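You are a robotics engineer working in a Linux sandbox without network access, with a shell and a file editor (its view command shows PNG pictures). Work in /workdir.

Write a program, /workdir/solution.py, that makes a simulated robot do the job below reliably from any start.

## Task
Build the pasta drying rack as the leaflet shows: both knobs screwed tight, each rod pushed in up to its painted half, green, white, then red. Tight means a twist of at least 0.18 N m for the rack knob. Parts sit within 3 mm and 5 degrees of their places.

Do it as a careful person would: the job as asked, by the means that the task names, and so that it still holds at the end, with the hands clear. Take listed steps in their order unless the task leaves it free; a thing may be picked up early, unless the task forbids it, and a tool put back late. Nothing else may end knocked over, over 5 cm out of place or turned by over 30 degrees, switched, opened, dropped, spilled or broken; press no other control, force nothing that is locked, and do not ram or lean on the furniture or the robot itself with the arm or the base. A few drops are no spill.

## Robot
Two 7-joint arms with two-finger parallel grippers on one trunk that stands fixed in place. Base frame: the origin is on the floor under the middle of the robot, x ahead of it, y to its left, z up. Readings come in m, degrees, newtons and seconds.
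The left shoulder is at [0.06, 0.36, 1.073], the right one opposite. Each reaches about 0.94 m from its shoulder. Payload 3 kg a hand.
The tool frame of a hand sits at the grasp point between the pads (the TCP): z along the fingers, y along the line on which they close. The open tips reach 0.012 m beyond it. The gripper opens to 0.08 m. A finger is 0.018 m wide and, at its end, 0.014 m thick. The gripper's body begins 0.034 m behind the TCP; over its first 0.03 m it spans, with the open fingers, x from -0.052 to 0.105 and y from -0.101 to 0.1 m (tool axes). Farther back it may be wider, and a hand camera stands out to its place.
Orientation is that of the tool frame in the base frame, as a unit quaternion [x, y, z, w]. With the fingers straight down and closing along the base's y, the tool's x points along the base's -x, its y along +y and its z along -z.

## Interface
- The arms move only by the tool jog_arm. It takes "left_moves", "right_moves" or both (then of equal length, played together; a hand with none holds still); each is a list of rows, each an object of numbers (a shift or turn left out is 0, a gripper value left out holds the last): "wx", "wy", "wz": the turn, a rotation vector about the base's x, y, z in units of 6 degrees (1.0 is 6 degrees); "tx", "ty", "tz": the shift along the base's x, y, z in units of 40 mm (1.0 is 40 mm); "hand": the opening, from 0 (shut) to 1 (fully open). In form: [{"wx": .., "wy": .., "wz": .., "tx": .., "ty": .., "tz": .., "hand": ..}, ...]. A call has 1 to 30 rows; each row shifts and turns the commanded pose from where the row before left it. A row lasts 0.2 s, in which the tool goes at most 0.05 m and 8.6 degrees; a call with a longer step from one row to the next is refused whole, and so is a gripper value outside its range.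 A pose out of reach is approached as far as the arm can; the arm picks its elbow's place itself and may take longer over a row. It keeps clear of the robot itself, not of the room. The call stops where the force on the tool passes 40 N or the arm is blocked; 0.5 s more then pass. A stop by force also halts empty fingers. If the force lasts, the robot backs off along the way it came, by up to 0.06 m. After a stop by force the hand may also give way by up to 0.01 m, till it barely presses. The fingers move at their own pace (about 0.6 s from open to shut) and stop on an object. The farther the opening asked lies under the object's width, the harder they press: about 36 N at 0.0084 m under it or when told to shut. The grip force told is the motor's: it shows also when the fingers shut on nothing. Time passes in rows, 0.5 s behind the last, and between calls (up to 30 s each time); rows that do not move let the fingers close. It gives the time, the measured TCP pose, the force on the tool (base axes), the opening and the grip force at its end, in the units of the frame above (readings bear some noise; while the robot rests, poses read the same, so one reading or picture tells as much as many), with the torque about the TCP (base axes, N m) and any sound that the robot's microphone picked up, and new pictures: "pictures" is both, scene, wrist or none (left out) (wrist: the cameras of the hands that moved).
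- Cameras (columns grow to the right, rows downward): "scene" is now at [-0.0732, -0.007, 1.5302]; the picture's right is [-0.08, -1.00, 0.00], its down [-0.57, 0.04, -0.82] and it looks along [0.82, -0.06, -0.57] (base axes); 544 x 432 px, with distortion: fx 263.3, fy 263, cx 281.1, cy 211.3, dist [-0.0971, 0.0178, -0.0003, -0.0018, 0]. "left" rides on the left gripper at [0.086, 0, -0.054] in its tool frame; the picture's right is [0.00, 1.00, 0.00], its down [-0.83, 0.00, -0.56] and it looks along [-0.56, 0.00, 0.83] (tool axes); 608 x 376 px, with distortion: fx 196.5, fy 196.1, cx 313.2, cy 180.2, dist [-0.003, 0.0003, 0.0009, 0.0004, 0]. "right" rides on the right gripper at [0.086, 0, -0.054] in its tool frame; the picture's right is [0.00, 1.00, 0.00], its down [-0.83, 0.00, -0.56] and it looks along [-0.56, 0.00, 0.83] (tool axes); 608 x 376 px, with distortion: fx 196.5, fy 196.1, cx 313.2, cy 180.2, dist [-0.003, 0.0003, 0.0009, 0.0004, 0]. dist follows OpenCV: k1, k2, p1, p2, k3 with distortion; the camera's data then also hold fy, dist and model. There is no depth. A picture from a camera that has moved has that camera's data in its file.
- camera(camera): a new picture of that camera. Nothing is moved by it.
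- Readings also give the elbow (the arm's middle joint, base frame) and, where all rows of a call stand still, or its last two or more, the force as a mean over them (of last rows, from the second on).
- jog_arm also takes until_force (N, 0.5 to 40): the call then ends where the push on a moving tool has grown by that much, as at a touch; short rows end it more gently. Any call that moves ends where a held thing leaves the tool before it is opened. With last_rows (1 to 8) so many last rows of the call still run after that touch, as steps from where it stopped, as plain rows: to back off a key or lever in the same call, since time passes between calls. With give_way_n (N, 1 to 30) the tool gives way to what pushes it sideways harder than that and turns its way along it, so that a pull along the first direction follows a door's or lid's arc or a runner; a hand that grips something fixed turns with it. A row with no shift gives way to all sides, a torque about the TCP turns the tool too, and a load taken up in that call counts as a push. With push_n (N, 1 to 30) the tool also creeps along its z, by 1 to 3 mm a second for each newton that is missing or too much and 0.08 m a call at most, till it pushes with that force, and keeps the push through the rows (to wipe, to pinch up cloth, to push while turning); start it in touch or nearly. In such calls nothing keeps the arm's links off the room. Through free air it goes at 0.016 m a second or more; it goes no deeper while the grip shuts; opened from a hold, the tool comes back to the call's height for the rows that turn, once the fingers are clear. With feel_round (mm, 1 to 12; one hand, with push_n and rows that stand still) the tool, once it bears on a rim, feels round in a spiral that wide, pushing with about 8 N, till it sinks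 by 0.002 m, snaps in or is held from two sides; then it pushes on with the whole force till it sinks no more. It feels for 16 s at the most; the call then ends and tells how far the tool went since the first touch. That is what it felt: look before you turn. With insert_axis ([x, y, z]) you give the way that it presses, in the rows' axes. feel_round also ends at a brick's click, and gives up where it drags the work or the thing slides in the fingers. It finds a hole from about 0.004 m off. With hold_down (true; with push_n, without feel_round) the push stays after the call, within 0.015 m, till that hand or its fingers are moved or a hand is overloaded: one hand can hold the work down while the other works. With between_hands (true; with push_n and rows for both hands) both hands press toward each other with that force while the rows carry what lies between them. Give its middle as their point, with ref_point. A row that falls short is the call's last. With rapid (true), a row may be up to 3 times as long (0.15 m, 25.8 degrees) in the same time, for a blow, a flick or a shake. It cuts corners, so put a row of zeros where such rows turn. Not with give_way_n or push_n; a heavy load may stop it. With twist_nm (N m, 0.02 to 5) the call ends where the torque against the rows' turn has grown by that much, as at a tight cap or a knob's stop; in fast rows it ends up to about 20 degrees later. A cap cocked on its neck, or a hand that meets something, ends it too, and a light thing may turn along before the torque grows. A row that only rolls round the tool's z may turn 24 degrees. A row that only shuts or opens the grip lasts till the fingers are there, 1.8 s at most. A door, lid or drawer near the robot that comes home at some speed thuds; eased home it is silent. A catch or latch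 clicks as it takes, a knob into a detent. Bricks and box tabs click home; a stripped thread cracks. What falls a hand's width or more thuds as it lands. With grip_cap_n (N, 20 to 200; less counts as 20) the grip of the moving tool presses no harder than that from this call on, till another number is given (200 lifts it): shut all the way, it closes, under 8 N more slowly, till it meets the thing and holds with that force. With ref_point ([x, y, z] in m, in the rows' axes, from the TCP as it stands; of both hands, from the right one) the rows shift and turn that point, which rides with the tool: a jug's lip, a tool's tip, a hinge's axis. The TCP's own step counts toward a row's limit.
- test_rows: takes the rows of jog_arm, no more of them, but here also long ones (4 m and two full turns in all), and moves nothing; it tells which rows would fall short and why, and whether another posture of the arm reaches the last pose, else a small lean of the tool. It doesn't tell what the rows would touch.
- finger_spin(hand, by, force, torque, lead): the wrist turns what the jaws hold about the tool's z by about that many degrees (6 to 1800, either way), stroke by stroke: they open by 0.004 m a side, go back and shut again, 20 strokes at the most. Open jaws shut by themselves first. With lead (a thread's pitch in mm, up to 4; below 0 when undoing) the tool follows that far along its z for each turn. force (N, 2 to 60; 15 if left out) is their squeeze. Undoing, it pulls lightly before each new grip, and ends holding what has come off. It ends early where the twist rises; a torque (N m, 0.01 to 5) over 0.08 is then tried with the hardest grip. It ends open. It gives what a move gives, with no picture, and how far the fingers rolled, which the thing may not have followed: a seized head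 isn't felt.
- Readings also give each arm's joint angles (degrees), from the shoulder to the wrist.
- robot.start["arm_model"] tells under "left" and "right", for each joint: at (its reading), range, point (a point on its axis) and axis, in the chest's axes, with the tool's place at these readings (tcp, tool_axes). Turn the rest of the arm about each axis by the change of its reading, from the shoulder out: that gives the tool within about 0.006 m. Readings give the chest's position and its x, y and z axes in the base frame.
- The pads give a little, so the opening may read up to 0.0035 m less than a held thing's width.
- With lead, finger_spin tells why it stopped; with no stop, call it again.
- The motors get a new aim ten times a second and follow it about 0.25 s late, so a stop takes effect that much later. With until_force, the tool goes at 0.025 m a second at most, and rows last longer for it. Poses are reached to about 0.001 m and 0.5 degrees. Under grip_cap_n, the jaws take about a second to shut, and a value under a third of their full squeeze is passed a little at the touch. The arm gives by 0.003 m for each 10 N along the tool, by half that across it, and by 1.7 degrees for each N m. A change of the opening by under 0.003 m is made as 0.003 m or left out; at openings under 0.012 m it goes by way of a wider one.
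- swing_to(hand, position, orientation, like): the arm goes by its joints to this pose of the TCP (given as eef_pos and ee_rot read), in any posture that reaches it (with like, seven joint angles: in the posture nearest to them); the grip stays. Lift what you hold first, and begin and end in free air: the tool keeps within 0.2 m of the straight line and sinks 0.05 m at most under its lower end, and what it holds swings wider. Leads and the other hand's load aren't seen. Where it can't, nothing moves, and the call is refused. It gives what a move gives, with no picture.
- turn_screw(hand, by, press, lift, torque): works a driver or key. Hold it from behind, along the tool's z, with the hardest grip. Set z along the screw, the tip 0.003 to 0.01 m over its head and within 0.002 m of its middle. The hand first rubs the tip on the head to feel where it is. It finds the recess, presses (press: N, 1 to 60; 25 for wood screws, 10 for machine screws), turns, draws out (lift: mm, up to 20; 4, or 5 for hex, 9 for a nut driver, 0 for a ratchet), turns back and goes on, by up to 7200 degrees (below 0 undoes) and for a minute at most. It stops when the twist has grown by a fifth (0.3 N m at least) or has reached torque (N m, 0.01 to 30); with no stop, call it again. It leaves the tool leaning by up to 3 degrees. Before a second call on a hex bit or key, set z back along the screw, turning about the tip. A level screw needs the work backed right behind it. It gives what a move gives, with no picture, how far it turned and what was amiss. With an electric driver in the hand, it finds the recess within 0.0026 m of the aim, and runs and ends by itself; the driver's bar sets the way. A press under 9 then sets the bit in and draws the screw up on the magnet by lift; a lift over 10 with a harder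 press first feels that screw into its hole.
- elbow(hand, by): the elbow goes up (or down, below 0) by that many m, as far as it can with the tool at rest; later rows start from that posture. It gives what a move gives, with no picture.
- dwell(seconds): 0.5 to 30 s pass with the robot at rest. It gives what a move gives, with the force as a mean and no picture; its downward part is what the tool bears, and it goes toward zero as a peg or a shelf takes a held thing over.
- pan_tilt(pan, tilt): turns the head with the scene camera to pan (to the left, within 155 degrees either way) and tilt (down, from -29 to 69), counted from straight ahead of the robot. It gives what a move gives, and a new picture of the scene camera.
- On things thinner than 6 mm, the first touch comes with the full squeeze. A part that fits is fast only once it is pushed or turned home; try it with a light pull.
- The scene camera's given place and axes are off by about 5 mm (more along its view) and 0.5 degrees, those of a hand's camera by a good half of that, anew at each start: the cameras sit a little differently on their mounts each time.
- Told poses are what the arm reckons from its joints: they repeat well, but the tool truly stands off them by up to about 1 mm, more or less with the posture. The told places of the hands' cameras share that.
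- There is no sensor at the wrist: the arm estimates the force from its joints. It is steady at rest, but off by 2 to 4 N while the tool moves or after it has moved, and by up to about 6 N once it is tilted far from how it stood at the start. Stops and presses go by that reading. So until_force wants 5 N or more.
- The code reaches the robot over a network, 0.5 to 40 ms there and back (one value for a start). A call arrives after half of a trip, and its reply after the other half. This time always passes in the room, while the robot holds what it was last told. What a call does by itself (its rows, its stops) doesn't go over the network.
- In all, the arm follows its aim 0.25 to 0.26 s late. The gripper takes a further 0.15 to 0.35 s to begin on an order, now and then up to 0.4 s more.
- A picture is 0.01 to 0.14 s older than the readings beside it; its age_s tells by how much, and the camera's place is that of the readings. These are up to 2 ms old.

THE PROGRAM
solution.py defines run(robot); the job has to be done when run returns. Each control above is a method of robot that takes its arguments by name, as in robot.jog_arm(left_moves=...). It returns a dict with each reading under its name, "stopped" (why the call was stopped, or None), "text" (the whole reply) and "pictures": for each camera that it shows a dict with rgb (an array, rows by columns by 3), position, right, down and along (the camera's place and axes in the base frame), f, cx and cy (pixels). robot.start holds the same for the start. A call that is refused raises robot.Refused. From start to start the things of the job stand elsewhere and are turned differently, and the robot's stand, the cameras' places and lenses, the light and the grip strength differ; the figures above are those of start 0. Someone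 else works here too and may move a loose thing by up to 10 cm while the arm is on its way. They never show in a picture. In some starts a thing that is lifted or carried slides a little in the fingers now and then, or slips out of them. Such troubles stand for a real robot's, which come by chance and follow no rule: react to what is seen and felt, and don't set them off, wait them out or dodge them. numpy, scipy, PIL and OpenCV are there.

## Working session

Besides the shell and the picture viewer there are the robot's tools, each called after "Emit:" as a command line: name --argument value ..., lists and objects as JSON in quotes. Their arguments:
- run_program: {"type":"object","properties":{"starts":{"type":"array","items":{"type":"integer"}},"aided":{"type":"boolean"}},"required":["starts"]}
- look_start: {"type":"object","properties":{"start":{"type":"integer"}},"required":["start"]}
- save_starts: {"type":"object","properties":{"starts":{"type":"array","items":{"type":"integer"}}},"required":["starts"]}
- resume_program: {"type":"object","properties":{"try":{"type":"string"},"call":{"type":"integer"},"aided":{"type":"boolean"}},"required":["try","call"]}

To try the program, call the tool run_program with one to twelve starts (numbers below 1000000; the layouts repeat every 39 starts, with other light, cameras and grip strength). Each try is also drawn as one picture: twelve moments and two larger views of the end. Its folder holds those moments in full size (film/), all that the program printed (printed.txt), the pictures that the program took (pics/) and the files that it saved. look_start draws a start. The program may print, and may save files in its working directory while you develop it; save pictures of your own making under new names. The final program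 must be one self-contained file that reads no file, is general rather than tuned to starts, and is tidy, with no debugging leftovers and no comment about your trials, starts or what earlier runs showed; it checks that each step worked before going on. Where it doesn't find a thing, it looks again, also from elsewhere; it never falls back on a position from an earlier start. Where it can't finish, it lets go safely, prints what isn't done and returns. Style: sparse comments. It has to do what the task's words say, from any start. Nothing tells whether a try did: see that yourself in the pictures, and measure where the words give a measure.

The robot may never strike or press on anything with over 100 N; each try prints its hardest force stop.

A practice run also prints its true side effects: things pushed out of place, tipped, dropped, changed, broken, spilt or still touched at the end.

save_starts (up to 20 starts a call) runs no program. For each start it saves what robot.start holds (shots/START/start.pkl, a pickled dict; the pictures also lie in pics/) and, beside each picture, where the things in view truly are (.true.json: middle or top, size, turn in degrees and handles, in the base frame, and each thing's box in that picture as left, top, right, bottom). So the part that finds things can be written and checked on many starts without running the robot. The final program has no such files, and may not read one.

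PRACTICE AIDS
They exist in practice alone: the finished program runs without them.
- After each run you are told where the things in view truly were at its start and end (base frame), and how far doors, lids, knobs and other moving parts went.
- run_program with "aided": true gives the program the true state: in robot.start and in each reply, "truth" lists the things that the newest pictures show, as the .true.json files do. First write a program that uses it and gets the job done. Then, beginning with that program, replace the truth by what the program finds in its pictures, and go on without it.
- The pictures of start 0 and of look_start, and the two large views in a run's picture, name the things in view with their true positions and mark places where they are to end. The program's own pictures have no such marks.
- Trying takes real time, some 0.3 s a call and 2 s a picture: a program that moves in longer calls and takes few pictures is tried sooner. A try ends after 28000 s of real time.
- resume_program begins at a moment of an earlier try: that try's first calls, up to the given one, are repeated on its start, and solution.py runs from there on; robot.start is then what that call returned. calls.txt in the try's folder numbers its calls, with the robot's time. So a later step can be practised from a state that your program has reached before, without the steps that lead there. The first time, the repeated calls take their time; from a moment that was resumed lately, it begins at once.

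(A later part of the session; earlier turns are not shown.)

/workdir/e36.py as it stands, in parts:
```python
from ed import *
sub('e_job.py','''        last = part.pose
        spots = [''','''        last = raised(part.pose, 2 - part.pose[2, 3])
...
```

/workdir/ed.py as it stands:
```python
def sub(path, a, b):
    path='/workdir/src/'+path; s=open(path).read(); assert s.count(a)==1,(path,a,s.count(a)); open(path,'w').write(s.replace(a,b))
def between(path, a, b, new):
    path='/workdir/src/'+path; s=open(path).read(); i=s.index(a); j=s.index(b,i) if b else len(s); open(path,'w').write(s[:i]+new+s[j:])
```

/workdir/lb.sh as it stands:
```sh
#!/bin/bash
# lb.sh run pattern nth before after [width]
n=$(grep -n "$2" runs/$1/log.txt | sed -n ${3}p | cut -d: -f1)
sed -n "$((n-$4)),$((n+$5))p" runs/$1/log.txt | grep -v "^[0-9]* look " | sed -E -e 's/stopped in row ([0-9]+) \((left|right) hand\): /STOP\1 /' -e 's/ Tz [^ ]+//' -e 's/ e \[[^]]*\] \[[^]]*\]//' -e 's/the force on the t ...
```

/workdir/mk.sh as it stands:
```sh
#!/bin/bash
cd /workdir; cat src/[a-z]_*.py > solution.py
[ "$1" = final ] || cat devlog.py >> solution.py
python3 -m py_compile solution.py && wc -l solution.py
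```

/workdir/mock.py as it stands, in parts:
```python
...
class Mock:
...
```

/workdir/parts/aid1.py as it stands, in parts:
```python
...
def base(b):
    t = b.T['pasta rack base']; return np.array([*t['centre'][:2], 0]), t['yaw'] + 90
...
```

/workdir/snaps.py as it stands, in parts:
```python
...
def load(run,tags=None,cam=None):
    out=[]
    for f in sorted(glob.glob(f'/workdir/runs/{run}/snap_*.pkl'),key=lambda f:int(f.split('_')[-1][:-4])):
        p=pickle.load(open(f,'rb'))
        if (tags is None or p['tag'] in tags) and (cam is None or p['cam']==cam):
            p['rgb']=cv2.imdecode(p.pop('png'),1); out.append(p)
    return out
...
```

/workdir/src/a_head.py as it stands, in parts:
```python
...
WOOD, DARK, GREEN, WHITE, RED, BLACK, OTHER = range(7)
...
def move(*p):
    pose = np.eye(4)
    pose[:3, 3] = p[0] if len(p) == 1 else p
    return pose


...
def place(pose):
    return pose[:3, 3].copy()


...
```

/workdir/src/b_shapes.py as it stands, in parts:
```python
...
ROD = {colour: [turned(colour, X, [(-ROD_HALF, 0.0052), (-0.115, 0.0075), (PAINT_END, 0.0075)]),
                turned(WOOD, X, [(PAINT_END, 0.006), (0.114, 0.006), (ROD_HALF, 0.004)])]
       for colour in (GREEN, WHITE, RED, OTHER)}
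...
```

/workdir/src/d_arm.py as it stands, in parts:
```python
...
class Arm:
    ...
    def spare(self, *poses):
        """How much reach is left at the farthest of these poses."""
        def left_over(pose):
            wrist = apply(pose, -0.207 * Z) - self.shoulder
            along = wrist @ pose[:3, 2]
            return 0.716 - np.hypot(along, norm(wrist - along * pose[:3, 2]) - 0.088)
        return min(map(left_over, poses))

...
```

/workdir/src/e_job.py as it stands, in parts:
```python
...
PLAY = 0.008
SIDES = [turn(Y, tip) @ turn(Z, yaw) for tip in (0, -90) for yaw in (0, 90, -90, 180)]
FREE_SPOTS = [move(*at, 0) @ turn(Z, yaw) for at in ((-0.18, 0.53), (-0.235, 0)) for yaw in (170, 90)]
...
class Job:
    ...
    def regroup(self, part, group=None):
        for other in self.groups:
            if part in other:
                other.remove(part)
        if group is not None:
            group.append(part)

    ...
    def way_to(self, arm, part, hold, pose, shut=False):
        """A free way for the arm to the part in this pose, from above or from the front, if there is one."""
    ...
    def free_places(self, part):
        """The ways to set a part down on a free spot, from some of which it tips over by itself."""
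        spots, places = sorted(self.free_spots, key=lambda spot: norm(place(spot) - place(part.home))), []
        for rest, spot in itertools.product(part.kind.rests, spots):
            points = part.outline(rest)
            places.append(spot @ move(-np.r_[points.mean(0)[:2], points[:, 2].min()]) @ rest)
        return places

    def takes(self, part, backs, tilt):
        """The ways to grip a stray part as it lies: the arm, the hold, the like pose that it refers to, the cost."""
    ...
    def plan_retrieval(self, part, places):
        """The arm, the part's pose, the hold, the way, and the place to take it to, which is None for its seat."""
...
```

View /tmp/a.png

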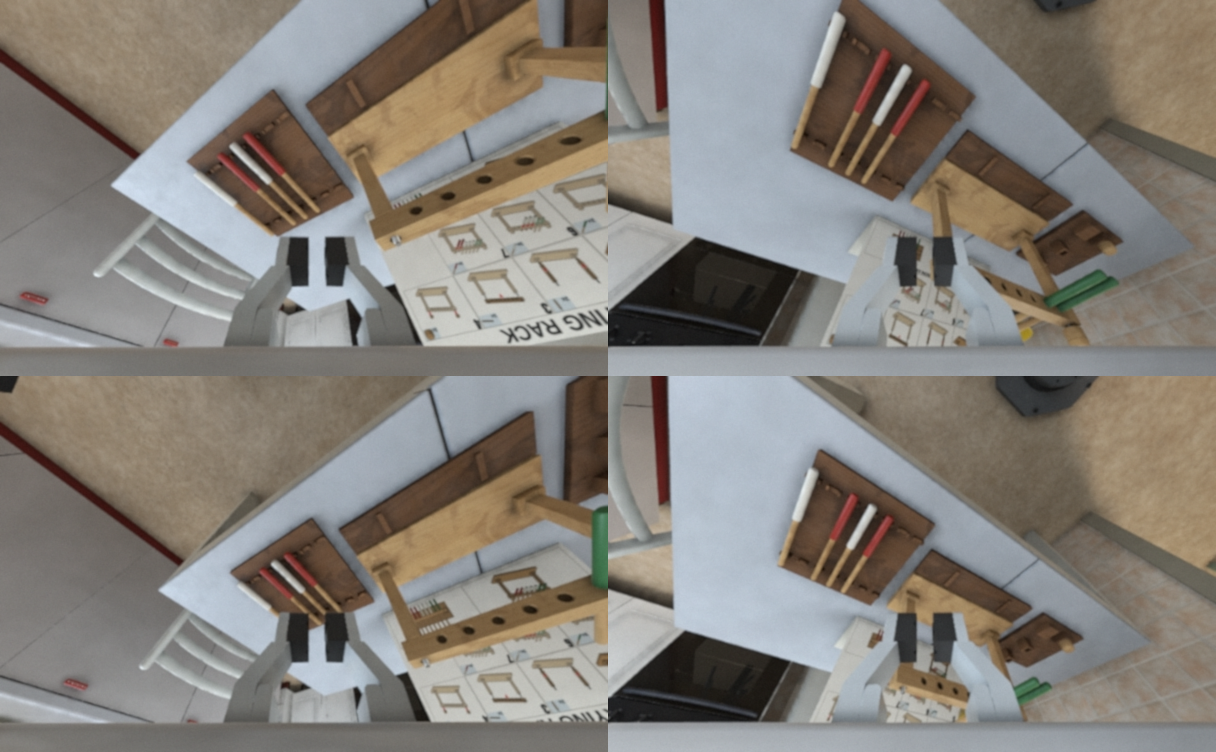

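```bash
cd /workdir && ./lb.sh 030_start270 "DROP post" 1 6 175 125 | grep -v " fit \|look_down\|look_close\| drop_build " | sed -E 's/ q \[[^]]*\]//' | head -90
```

```text
27 t36 l set_post/pick [740.0 297.9 984.0] F [1 -2 1] o40.0 
28 t37 l set_post/pick [740.0 298.1 984.1] F [1 -2 1] o7.6 
29 t39 l set_post [739.9 297.8 1059.3] F [2 -1 -1] o7.6 
32 t42 l set_post [710.2 229.4 1049.9] F [2 0 -2] o19.4 
DROP post at [710 229 842]
33 t43 l set_post [710.1 229.4 1049.9] F [3 0 -2] o0.0 
FAILED let go on purpose: post
SPOT 6s 2 0.73 err[0.6 -1.1 -0.9] 12.0 z [-0.01 -1.00 -0.01]
SPOT 10s 4 0.70 err[1.4 -0.9 -1.7] 14.8 z [-0.01 -1.00 -0.01]
58 t108 l retrieve [480.1 499.4 1099.9] F [0 -1 0] o8.1 
59 t109 l retrieve [480.2 499.5 1099.7] F [0 -1 -0] o8.1 
60 t110 r retrieve [480.2 -499.8 1099.7] F [0 2 -1] o79.9 
PLANNING err[1.4 -0.9 -1.7] 14.8 z [-0.01 -1.00 -0.01]
PLAN 1s left hold [-10 0 12] [0.98 -0.00 0.17] tool z [0.04 -0.16 -0.99] x [-0.02 -0.99 0.16] to [800 534 771]
63 t118 l retrieve [699.6 225.2 1087.2] F [-1 -1 -0] o38.9 
64 t119 l retrieve [737.4 217.0 1071.3] F [-0 -1 -2] o38.9 
65 t130 l retrieve [738.0 217.5 827.8] F [-0 -1 -1] o38.9 
66 t131 l retrieve/pick [737.7 217.3 828.7] F [-0 -1 -1] o38.9 
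69 t133 l retrieve/pick [737.9 217.4 828.9] F [-1 -0 -0] o38.9 
72 t136 l retrieve/pick [737.8 215.8 784.8] F [0 0 -0] o38.9 
73 t138 l retrieve/pick [737.8 215.8 784.9] F [0 0 -0] o15.4 
74 t149 l retrieve [738.2 216.7 1059.2] F [-1 -1 -3] o15.4 
75 t150 l retrieve [738.1 216.8 1068.6] F [-1 -1 -2] o15.4 
76 t156 l retrieve [588.3 247.5 1131.6] F [1 0 -3] o15.4 
78 t159 l retrieve/lay_down [688.2 536.0 1069.4] F [-2 -1 -2] o15.4 
79 t171 l retrieve/lay_down [738.2 536.2 825.7] F [-1 0 -2] o15.4 
80 t174 l retrieve/lay_down [789.3 536.3 826.3] F [-1 -0 -3] o15.4 
83 t176 l retrieve/lay_down [786.4 536.0 824.4] F [0 -0 -2] o15.4 
84 t179 l retrieve/lay_down [786.7 536.6 784.9] F [-0 1 -1] o15.4 STOP11 force
85 t180 l retrieve/lay_down [794.6 535.7 824.3] F [1 -2 -3] o23.5 
86 t183 l retrieve/lay_down [479.6 500.1 1098.9] F [0 0 -0] o23.5 
SPOT 7s 2 0.66 err[-0.2 0.4 1.4] -15.7 z [-0.98 0.18 0.01]
SPOT 10s 4 0.66 err[-0.1 0.3 1.1] -42.0 z [-0.98 0.18 0.01]
105 t238 l retrieve [479.8 499.5 1099.0] F [0 -1 -0] o23.5 
106 t239 l retrieve [480.0 499.9 1100.2] F [0 0 -1] o23.5 
107 t240 r retrieve [480.1 -499.9 1100.1] F [1 -0 -1] o79.9 
PLANNING err[-0.1 0.3 1.1] -42.0 z [-0.98 0.18 0.01]
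PLAN 1s left hold [0 0 140] [0.98 0.00 -0.17] tool z [0.16 -0.04 -0.99] x [-0.97 0.18 -0.16] to None
110 t243 l retrieve [662.8 558.9 1069.7] F [1 -1 -1] o47.5 
111 t254 l retrieve [662.9 559.2 817.6] F [0 -1 -0] o47.5 
112 t255 l retrieve/pick [662.9 559.2 817.8] F [0 -1 -0] o47.5 
115 t258 l retrieve/pick [661.5 559.6 774.9] F [1 -2 -0] o47.5 
116 t260 l retrieve/pick [661.3 559.1 774.9] F [0 -1 -1] o24.0 
117 t272 l retrieve [662.5 558.5 1051.3] F [-0 -0 -2] o24.0 
118 t273 l retrieve [662.5 558.4 1070.5] F [0 0 -3] o24.0 
119 t275 l retrieve [572.6 528.7 1133.7] F [-1 -1 -2] o24.0 
120 t282 l retrieve [519.1 76.9 1133.3] F [2 -1 -4] o24.0 
121 t283 l retrieve [519.5 76.9 1133.3] F [5 -1 -4] o24.0 
122 t286 l set_post [734.2 -107.3 984.4] F [4 -1 -4] o24.0 
123 t288 r set_post [687.5 -286.0 1007.1] F [0 -0 0] o79.9 
124 t289 l put_down/line_up [734.7 -107.1 968.5] F [4 -1 -2] o24.0 
129 t294 l set_post/put_down [818.4 -107.1 948.4] F [4 0 -1] o24.0 
130 t298 l set_post/put_down [818.6 -106.6 909.0] F [5 1 -2] o24.0 STOP12 force
131 t299 l set_post [778.8 -105.6 915.8] F [5 -0 -2] o40.0 
132 t300 l set_post [749.8 -106.1 945.9] F [3 -0 0] o40.0 
133 t307 l set_post [507.0 57.4 1133.2] F [1 -2 -1] o40.0 
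134 t308 l set_post [506.9 57.2 1133.3] F [-1 -1 -3] o40.0 
135 t310 r confirm/overview [479.2 -500.1 1099.9] F [0 1 -1] o79.9 
136 t313 l confirm/overview [631.0 153.8 1080.0] F [0 -2 -1] o40.0 
STEP left post
139 t316 l set_post [751.2 297.3 1064.7] F [-0 -0 -2] o40.0 
140 t318 l set_post/pick [810.9 298.4 1034.4] F [1 -0 0] o40.0 
143 t322 l set_post/pick [811.6 298.5 984.1] F [-0 0 -2] o40.0 
144 t323 l set_post/pick [811.6 298.5 984.2] F [-0 0 -2] o7.3 
145 t325 l set_post [811.4 298.3 1059.0] F [2 -1 -0] o7.3 
148 t327 l set_post [781.1 228.2 1049.7] F [1 0 -1] o7.3 
149 t328 l set_post [821.0 171.8 1050.0] F [-1 1 -1] o7.3 
150 t332 r set_post [689.9 -7.5 1006.2] F [-0 2 -1] o79.9 
151 t333 l put_down/line_up [820.5 171.5 1035.0] F [-1 -1 -0] o7.3 
156 t337 l set_post/put_down [820.4 172.9 1014.7] F [1 -2 -3] o7.3 
157 t340 l set_post/put_down [821.1 173.0 974.9] F [1 -0 -0] o7.3 STOP12 force
158 t341 l set_post [810.8 175.7 1012.6] F [1 -0 -0] o40.2 
159 t342 l set_post [780.1 175.5 1044.3] F [-1 -0 0] o40.2 
160 t346 r confirm/overview [480.0 -497.8 1099.0] F [1 1 -0] o79.9 
161 t348 l confirm/overview [629.8 154.1 1080.4] F [1 -2 -1] o40.2 
STEP rail
164 t352 l set_rail [681.6 31.4 946.6] F [-2 -1 -1] o48.3 
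165 t354 l set_rail/pick [682.2 48.9 886.0] F [1 0 1] o48.3 
168 t359 l set_rail/pick [682.4 48.6 805.6] F [-0 -1 1] o48.3 
169 t360 l set_rail/pick [682.4 48.6 805.7] F [-1 -0 3] o25.9 
170 t362 l set_rail [682.2 48.7 856.1] F [2 -1 -1] o0.0 STOP5 the held thing left the tool; the comm
FAILED a part slipped out of the fingers
SPOT 9s 2 1.00 err[-0.3 0.0 -0.4] -42.4 tilt87 z [0.75 -0.66 0.05]
SPOT 17s 4 0.98 err[0.0 0.0 -0.3] -44.5 tilt87 z [0.75 -0.66 0.05]
```

```bash
cd /workdir && ./lb.sh 030_start271 "FAILED the left arm fell" 1 9 12 200 | grep -v " fit "; echo; ./lb.sh 030_start279 "FAILED the right hand met" 1 14 8 190 | grep -v " fit "
```

```text
464 t212 l retrieve/lay_down [727.9 637.1 817.2] F [-1 1 -1] o15.7 q [125 -61 -135 80 -46 58 -190] 
465 t215 l retrieve/lay_down [787.7 636.7 816.8] F [0 0 -0] o15.7 q [136 -71 -135 57 -46 67 -194] 
468 t217 l retrieve/lay_down [784.4 637.0 813.1] F [-1 0 0] o15.7 q [140 -76 -133 45 -50 78 -196] 
469 t220 l retrieve/lay_down [784.8 636.3 774.4] F [0 0 0] o15.7 q [142 -81 -133 41 -51 76 -197] STOP11 force
470 t222 l retrieve/lay_down [788.5 635.6 813.6] F [-0 1 -0] o23.5 q [142 -78 -132 42 -51 79 -197] 
471 t224 l retrieve/lay_down [787.1 635.0 985.7] F [-0 0 0] o23.5 q [148 -71 -130 26 -49 97 -202] left hand out of reach, approached as far as the arm can: row 5 (row 5: joint 3, 7 at its end (1 is at
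FAILED the left arm fell short
472 t225 l drop_build [787.1 635.0 985.8] F [-0 0 -0] o31.6 q [148 -71 -130 26 -49 97 -202] 
473 t226 l drop_build [787.0 634.4 998.5] F [0 1 1] o31.6 q [149 -70 -133 25 -46 98 -203] left hand out of reach, approached as far as the arm can: row 2 (row 2: joint 3, 7 at its end (1 is at the sho
FAILED the left arm fell short
474 t228 l drop_build [786.3 633.9 1011.3] F [0 1 -0] o31.6 q [149 -67 -137 28 -41 97 -203] left hand out of reach, approached as far as the arm can: row 1 (row 1: joint 3, 7 at its end (1 is at the s
FAILED the left arm fell short
475 t228 r drop_build [480.3 -499.9 1100.2] F [2 0 2] o80.1 q [-6 -20 -12 135 -5 64 -14] 
476 t230 r drop_build [479.9 -499.7 1139.7] F [3 -0 2] o80.1 q [-6 -21 -11 130 -4 70 -14] 
477 t231 r drop_build [479.8 -500.2 1100.8] F [2 0 2] o80.1 q [-6 -20 -12 135 -5 64 -15] 
478 t235 l seek/look_down [716.9 690.8 1079.2] F [-0 1 0] o31.6 q [128 -44 -136 63 -28 83 -50] 
481 t238 l seek/look_down [718.2 576.8 1080.3] F [-1 0 -0] o31.6 q [131 -32 -138 80 -21 76 28] 

198 t416 l seek/look_close [536.6 105.7 1132.7] F [1 -0 -1] o37.8 q [37 -4 -9 114 -0 70 50] 
SPOT 16s 4 0.94 err[0.2 -1.0 0.1] 4.9 tilt63 z [-0.88 0.18 -0.44]
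199 t435 l retrieve [480.0 498.0 1099.9] F [-1 0 -1] o37.8 q [23 -25 -37 135 -16 66 -5] 
200 t437 l retrieve [479.7 499.7 1100.4] F [-1 1 -0] o37.8 q [-5 -20 -12 135 -5 64 -14] 
PLANNING err[0.2 -1.0 0.1] 4.9 tilt63 z [-0.88 0.18 -0.44]
PLAN 1s right hold [0 18 0] [1.00 -0.00 -0.00] tool z [0.44 -0.04 -0.90] x [0.18 0.98 0.04] to [585 82 773]
203 t445 r retrieve [464.0 -2.0 1133.6] F [-1 0 -1] o38.1 q [27 -4 14 114 1 70 -202] 
204 t449 r retrieve [581.4 101.1 1070.4] F [-1 0 1] o38.1 q [78 22 -38 101 -10 44 -208] 
205 t460 r retrieve [582.2 100.6 832.6] F [-0 1 1] o38.1 q [62 41 -21 105 -21 21 -193] 
206 t460 r retrieve/pick [582.1 100.6 832.8] F [-0 2 1] o38.1 q [62 41 -21 105 -21 21 -193] 
209 t464 r retrieve/pick [580.8 103.2 813.8] F [-2 0 1] o38.1 q [64 44 -22 104 -20 19 -192] STOP4 force
FAILED the right hand met something
210 t464 l drop_build [480.0 500.0 1099.8] F [0 -0 -3] o45.9 q [-5 -20 -12 135 -5 64 -14] 
211 t466 l drop_build [479.9 500.3 1139.3] F [1 -0 -1] o45.9 q [-5 -21 -12 130 -5 70 -14] 
212 t466 l drop_build [480.6 500.0 1099.6] F [-3 0 1] o45.9 q [-5 -20 -12 135 -5 64 -14] 
213 t468 r drop_build [580.9 103.3 813.9] F [-1 0 1] o46.2 q [64 44 -22 104 -20 19 -192] 
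214 t469 r drop_build [563.4 105.1 849.2] F [-1 1 -1] o46.2 q [66 38 -23 108 -22 22 -190] 
215 t474 r drop_build [540.0 -65.4 1084.6] F [-1 1 0] o46.2 q [-47 73 110 124 -85 89 -209] right hand out of reach, approached as far as the arm can: row 9 (row 9: joint 7 at its end (1 is a
FAILED the right arm fell short
216 t481 r drop_build [479.7 -500.3 1099.0] F [-0 2 -0] o46.2 q [-6 -20 -12 135 -4 64 -15] 
```

```bash
cd /workdir && grep -n "PLANNING\|SPOT" runs/030_start276/log.txt | sed -n 4,9p; ./lb.sh 030_start276 "NO PLAN" 1 16 0 120 | grep -v " fit "; cat p3.py | head -60
```

```text
193:SPOT 7s 2 1.03 err[-0.5 1.0 1.1] z [0.05 0.01 -1.00]
198:SPOT 10s 3 0.91 err[-1.1 0.8 1.6] z [0.01 -0.00 -1.00]
201:PLANNING err[-1.1 0.8 1.6] z [0.01 -0.00 -1.00]
220:SPOT 7s 2 1.05 err[-0.7 0.9 1.1] z [0.01 0.02 -1.00]
225:SPOT 11s 3 0.93 err[-0.8 0.7 1.4] z [0.01 -0.00 -1.00]
228:PLANNING err[-0.8 0.7 1.4] z [0.01 -0.00 -1.00]
SPOT 7s 2 1.03 err[-0.5 1.0 1.1] z [0.05 0.01 -1.00]
166 t311 l seek/look_close [810.4 350.6 1070.9] F [-1 -0 4] o8.0 q [7 27 -11 87 27 49 -54] 
167 t321 l seek/look_close [811.3 350.1 827.6] F [-4 -1 2] o8.0 q [3 47 -3 90 38 27 -68] 
170 t327 l seek/look_close [599.8 353.5 1133.4] F [-2 0 3] o8.0 q [8 -13 -10 130 19 45 -50] 
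SPOT 10s 3 0.91 err[-1.1 0.8 1.6] z [0.01 -0.00 -1.00]
171 t339 l retrieve [480.1 499.9 1100.3] F [0 -2 0] o8.0 q [-6 -20 -12 135 -4 65 -15] 
172 t340 l retrieve [480.2 499.9 1100.4] F [-2 -0 -0] o8.0 q [-6 -20 -12 135 -4 65 -15] 
PLANNING err[-1.1 0.8 1.6] z [0.01 -0.00 -1.00]
NO PLAN 0s
# planner with pushes (physics) on library cases: p3.py pkl-of-results
from p2 import *
import phys,mujoco
def hand_xml(P):
    g=''.join(phys.box((.009,.007,.008),(0,s*.007,.0015))+phys.box((.009,.008,.012),(0,s*.014,-.018)) for s in(-1,1))+phys.box((.034,.1,.03),(0,0,-.064))
    return f'<body name="hand" mocap="true" pos="{phys.f(P[:3,3])}" quat="{phys.f(phys.q(P))}"/><body name="h2" pos="{phys.f(P[:3,3])}" quat="{phys.f(phys.q(P))}" gravcomp="1"><freejoint/>{g}</body>'
def shove(j,d,start,end,mu=.5):
    things=[(label(t),t.pose) for t in j.scene]; free={i for i,t in enumerate(j.scene) if t not in j.rack}
    m,D_=phys.world(things,free,d['b0'],mu=mu,extra=hand_xml(start),tail='<equality><weld body1="hand" body2="h2" solref="0.01 1"/></equality>')
    mujoco.mj_step(m,D_,200); n=int(norm(place(end)-place(start))/.04/.01)
    for k in range(n): D_.mocap_pos[0]=place(start)+(place(end)-place(start))*(k+1)/n; mujoco.mj_step(m,D_,10)
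    for k in range(60): D_.mocap_pos[0]+=0.002*Z+0.0005*unit(place(start)-place(end))*(k<10); mujoco.mj_step(m,D_,10)
    mujoco.mj_step(m,D_,300)
    for i,t in enumerate(j.scene): t.pose=phys.pose_of(m,D_,i)
def one(n):
    d=D[n]; j,part=build(d); out=f"{n} s{d['start']} {d['k']} {describe(j,part)}:"; r='loop'; first=[place(b.pose) for b in j.boards]
    if part.pose[2,3]<0.7: return 'floor',out
    places=j.free_places(part); pushes=0
    for k in range(6):
        t0=time.time(); plan=j.plan_retrieval(part,places)
        if not plan:
            try:
                if pushes==3: raise Failed
                arm,(tu,de),end=j.plan_push(part); pushes+=1
            except Failed: out+=' NO %.0fs'%(time.time()-t0); r='no'; break
            shove(j,d,de[-1],end); out+=f' push{((place(end)-place(de[-1]))[:2]*100).round()} z%.0f %.0fs {describe(j,part)};'%((end[2,3]-TABLE)*1000,time.time()-t0); continue
        arm,pose,hold,way,target=plan; places=[p for p in places if p is not target]
        dest='seat' if target is None else 'home' if np.allclose(target,part.home) else 'spot'
        out+=f' {arm.name[0]}>{dest}'
        if dest!='spot': r='ok'; break
        part.pose=target
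    return r,out+' mv%.0f'%(1000*max(norm(place(b.pose)-f) for b,f in zip(j.boards,first)))
if __name__=='__main__':
    R=pickle.load(open(sys.argv[1],'rb'))
    with Pool(2) as P:
        for r,o in P.map(one,[n for n,(r,o) in R.items() if r in('no','loop')],1): print(r,o)
```

```bash
cd /workdir && cat p2.py; cat p1.py | head -60
```

```text
# planner on the drop library: p2.py kinds [first last]
from mock import *
from multiprocessing import Pool
Mock.test_rows=lambda s,**k:{'text':'every row is in reach'}
def build(d):
    m=Mock(d['start']); j=Job(m); m.job=j
    for t,k,P,slot,seat in zip(j.scene,d['labels'],d['poses'],d['slots'],d['seats']):
        t.pose=P.copy()
        if k in 'gwr': t.solids=ROD[dict(g=GREEN,w=WHITE,r=RED)[k]]
        if slot is not None: t.slot,t.seat=slot,seat
    for g,ids in zip(j.groups,d['groups']): g[:]=[j.scene[a] for a in ids]
    j.free_spots=d['spots']; part=j.scene[d['index']]; j.regroup(part)
    for a in j.arms: a.aim=a.rest
    return j,part
def describe(j,part):
    c=apply(part.pose,part.solids[0].centre); ax=part.pose[:3,dict(rail=1,post=2,knob=2).get(label(part),0)]
    return 'at%s z%.0f ax(%.0f,%.0f)'%((c[:2]-place(j.base.pose)[:2]).round(2),(part.outline()[:,2].min()-TABLE)*1000,np.degrees(np.arctan2(ax[1],ax[0])),np.degrees(np.arcsin(np.clip(ax[2],-1,1))))
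def one(n):
    d=D[n]; j,part=build(d); out=f"{n} s{d['start']} {d['k']} {describe(j,part)}:"; r='loop'
    if part.pose[2,3]<0.7: return 'floor',out
    if part.distance(part.home)<0.009 or d['k'] in 'gwr' and norm(apply(part.pose,[-.1*X,.1*X])-apply(part.home,[-.1*X,.1*X])).max()<.009: return 'home',out
    places=j.free_places(part)
    for k in range(4):
        t0=time.time()
        try: arm,pose,hold,way,target=j.plan_retrieval(part,places); places=[p for p in places if p is not target]
        except Failed: out+=' NO %.0fs'%(time.time()-t0); r='no'; break
        end=part.goal if target is None else target
        dest='seat' if target is None else 'home' if np.allclose(target,part.home) else 'spot'
        tl=lambda T:'%.0f'%(np.degrees(np.arccos(np.clip(-T[2,2],-1,1))))
        out+=f' {arm.name[0]} {tl(pose@hold)}->{dest} {tl(end@hold)} {time.time()-t0:.0f}s;'
        if dest!='spot': r='ok%d'%k; break
        part.pose=target
    return r,out
D=pickle.load(open('drops.pkl','rb'))
def kind(d): return 'rod' if d['k'] in 'gwr' else d['k']
if __name__=='__main__':
    N=[n for n,d in enumerate(D) if kind(d) in sys.argv[1].split(',')]
    if len(sys.argv)>2: N=N[::int(sys.argv[2])]
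    with Pool(2) as P: R=P.map(one,N,1)
    for k in sys.argv[1].split(','): print(k,collections.Counter(r for n,(r,_) in zip(N,R) if kind(D[n])==k))
    pickle.dump({n:r for n,r in zip(N,R)},open('p2_last.pkl','wb'))
# drop library: parts let go at random moments of their carry
from mock import *
import phys
from multiprocessing import Pool
def one(i):
    rng=np.random.default_rng(i); m=Mock(i); j=Job(m); m.job=j
    for k in ('left','right'): m.st[k+'_joint angles']=[0]*7
    rec=collections.defaultdict(list); jog=m.jog_arm
    def jog_arm(**kw):
        h='left' if 'left_moves' in kw else 'right'; arm=getattr(j,h)
        if arm.held:
            P=m.P[h]
            for r in kw[h+'_moves']:
                d=np.array([r.get(k,0) for k in('tx','ty','tz')])*.04; a=np.array([r.get(k,0) for k in('wx','wy','wz')])*6
                P=move(place(P)+d)@turn(a)@move(-place(P))@P; p=P@arm.grip; part=arm.held
                t=Thing(part.solids,p)
                if norm(d)>0.009 and not t.meets(*j.besides(part)) and norm(place(p)-place(part.goal))>0.03:
                    rec[j.scene.index(part)].append((p,d/0.2,[(label(t),t.pose) for t in j.scene],[j.scene.index(t) for t in j.rack],[[j.scene.index(t) for t in g] for g in j.groups]))
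        return jog(**kw)
    m.jog_arm=jog_arm
    j.survey(); b0=place(j.base.pose)[:2]; spots=j.free_spots
    for name,*st in list(j.steps())[1:-7]: j.attempt(*st)
    out=[]
    for idx,R in rec.items():
        k=label(j.scene[idx])
        for n in range(1 if k in 'gwr' else 2):
            p,v,things,rack,groups=R[rng.integers(len(R))]; things=list(things); things[idx]=(k,p)
            free=[a for a in range(len(things)) if a not in rack and things[a][0] in('rail','knob','g','w','r') and norm(place(things[a][1])-place(p))<0.4]
            end=phys.drop(things,idx,free,b0,v*rng.random()+rng.normal(size=3)*.02,rng.normal(size=3)*.4,mu=rng.uniform(.4,.8),roll=10**rng.uniform(-4,-3.3))
            out.append(dict(start=i,index=idx,k=k,at=p,before=[t[1] for t in things],poses=end,labels=[t[0] for t in things],groups=groups,spots=spots,slots=[getattr(t,'slot',None) for t in j.scene],seats=[getattr(t,'seat',None) for t in j.scene],b0=b0))
    return out
if __name__=='__main__':
    with Pool(2) as P: D=sum(P.map(one,range(39),1),[])
    pickle.dump(D,open('drops.pkl','wb')); print(collections.Counter(d['k'] for d in D))
```

```bash
cd /workdir && export OMP_NUM_THREADS=1 && cat > q1.py <<'E'
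# planner on a recorded scene: q1.py run snap part-index
from p2 import *
def from_snap(run,n,start):
    p=pickle.load(open(f'runs/{run}/snap_{n:03d}.pkl','rb')); m=Mock(start%39); j=Job(m); m.job=j
    for t,(k,P) in zip(j.scene,p['scene']):
        t.pose=P.copy()
        if k in('green','white','red'): t.solids=ROD[dict(g=GREEN,w=WHITE,r=RED)[k[0]]]
    j.free_spots=[move(place(j.base.pose))@s for s in FREE_SPOTS]
    for a in j.arms: a.aim=a.rest
    return j
if __name__=='__main__':
    j=from_snap('030_start276',169,276); part=j.knobs[1]; print(place(part.pose),part.pose[:3,2],place(j.base.pose),place(j.boards[0].pose))
    j.regroup(part)
    for backs,tilt in (((0,.003,.006),.2),((0,.003,.006,.01,.014),.5)):
        T=list(j.takes(part,backs,tilt)); print(len(T))
        for arm,hold,pose,cost in sorted(T,key=lambda t:t[3])[:8]:
            tool=pose@hold; print(arm.name,tool[:3,2],tool[:3,1],'%.3f'%arm.spare(tool),bool(j.way_to(arm,part,hold,pose)))
    print(j.plan_retrieval(part,j.free_places(part)))
E
python3 q1.py
```

```text
[0.83 0.33 0.79] [ 0.05  0.01 -1.  ] [0.82 0.13 0.76] [0.73 0.45 0.76]
0
0
None
```

```bash
cd /workdir && export OMP_NUM_THREADS=1 && python3 - <<'E'
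from ed import *
sub('e_job.py',"for tip in (0, -90) for yaw","for tip in (0, -90, 180) for yaw")
E
python3 q1.py | cut -c1-150 | head -24; sed -i 's/        try: arm,pose,hold,way,target=j.plan_retrieval(part,places); places=\[p for p in places if p is not target\]/        try: arm,pose,hold,way,target=j.plan_retrieval(part,places); places=[p for p in places if p is not target]/; s/except Failed: out+=/except (Failed,TypeError): out+=/' p2.py; time python3 p2.py knob,post,rail,rod
```

```text
[0.83 0.33 0.79] [ 0.05  0.01 -1.  ] [0.82 0.13 0.76] [0.73 0.45 0.76]
0
32
left [-0.06 -0.12 -0.99] [ 0.75 -0.66  0.03] 0.015 False
right [-0.06 -0.12 -0.99] [ 0.75 -0.66  0.03] -0.265 False
left [-0.06 -0.12 -0.99] [ 0.75 -0.66  0.03] 0.015 False
right [-0.06 -0.12 -0.99] [ 0.75 -0.66  0.03] -0.265 False
left [-0.06 -0.12 -0.99] [ 0.75 -0.66  0.03] 0.015 False
right [-0.06 -0.12 -0.99] [ 0.75 -0.66  0.03] -0.265 False
left [-0.06 -0.12 -0.99] [ 0.75 -0.66  0.03] 0.015 False
right [-0.06 -0.12 -0.99] [ 0.75 -0.66  0.03] -0.265 False
(<dev.Arm object at 0x7f9c379757f0>, array([[ 0.06, -1.  ,  0.05,  0.83],
       [-1.  , -0.06,  0.01,  0.33],
       [-0.01, -0.05, -1.  ,  0.79],
       [ 0.  ,  0.  ,  0.  ,  1.  ]]), array([[-0.98,  0.  ,  0.17, -0.  ],
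       [-0.  , -1.  ,  0.  , -0.  ],
       [ 0.17,  0.  ,  0.98,  0.  ],
       [ 0.  ,  0.  ,  0.  ,  1.  ]]), ([array([[-0.69,  0.73,  0.  ,  0.6 ],
       [ 0.73,  0.69, -0.  ,  0.34],
       [-0.  ,  0.  , -1.  ,  1.13],
       [ 0.  ,  0.  ,  0.  ,  1.  ]]), array([[-0.06,  1.  ,  0.  ,  0.6 ],
       [ 1.  ,  0.06, -0.  ,  0.34],
       [-0.  ,  0.  , -1.  ,  1.13],
       [ 0.  ,  0.  ,  0.  ,  1.  ]]), array([[-0.05,  1.  ,  0.06,  0.6 ],
knob Counter({'ok0': 75, 'home': 47, 'ok1': 25, 'ok2': 5, 'no': 2, 'ok3': 1, 'floor': 1})
post Counter({'ok0': 95, 'ok1': 29, 'home': 21, 'ok2': 6, 'no': 5})
rail Counter({'ok0': 34, 'home': 33, 'no': 10, 'ok1': 1})
rod Counter({'ok0': 193, 'home': 68, 'ok1': 6, 'no': 5, 'floor': 1})
real	7m15.912s
user	14m22.880s
sys	0m0.345s
```

```bash
cd /workdir && ls runs/030_start276 | grep -v snap_; ls runs/028_start200; ls runs/028_start200/film | tail -4; ls *.py *.sh | tr '\n' ' '
```

```text
calls.txt
film
film.png
log.txt
pics
printed.txt
solution.py
calls.txt
film
film.png
pics
printed.txt
solution.py
08_573s.png
09_671s.png
10_790s.png
11_921s.png
an1.py an2.py b1.py cam.py d1.py d2.py d3.py d4.py d5.py d6.py d7.py d8.py dev.py devlog.py e1.py e2.py e30.py e31.py e32.py e33.py e34.py e35.py e36.py ed.py f1.py f2.py g1.py g2.py g3.py g4.py g5.py g6.py h1.py hook1.py hook2.py k1.py k2.py k3.py k4.py k5.py kin.py lay.py lb.sh lf.sh lg.sh m2.py mk.sh mkdrop.py mkdrop2.py mkdrop3.py mock.py mont.py p1.py p2.py p3.py phys.py pr.sh q1.py r1.py r2.py r3.py r4.py r5.py r6.py r7.py r8.py s1.py s2.py s3.py s4.py snaps.py solution.py t1.py t10.py t2.py t3.py t4.py t5.py t6.py t7.py t8.py t9.py y1.py y2.py y3.py y5.py z0.py z1.py z2.py z3.py z4.py z5.py 
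```

```bash
cd /workdir && mkdir -p old/src_v7c && cp src/* old/src_v7c/ && ./mk.sh
```

```text
1630 solution.py
```

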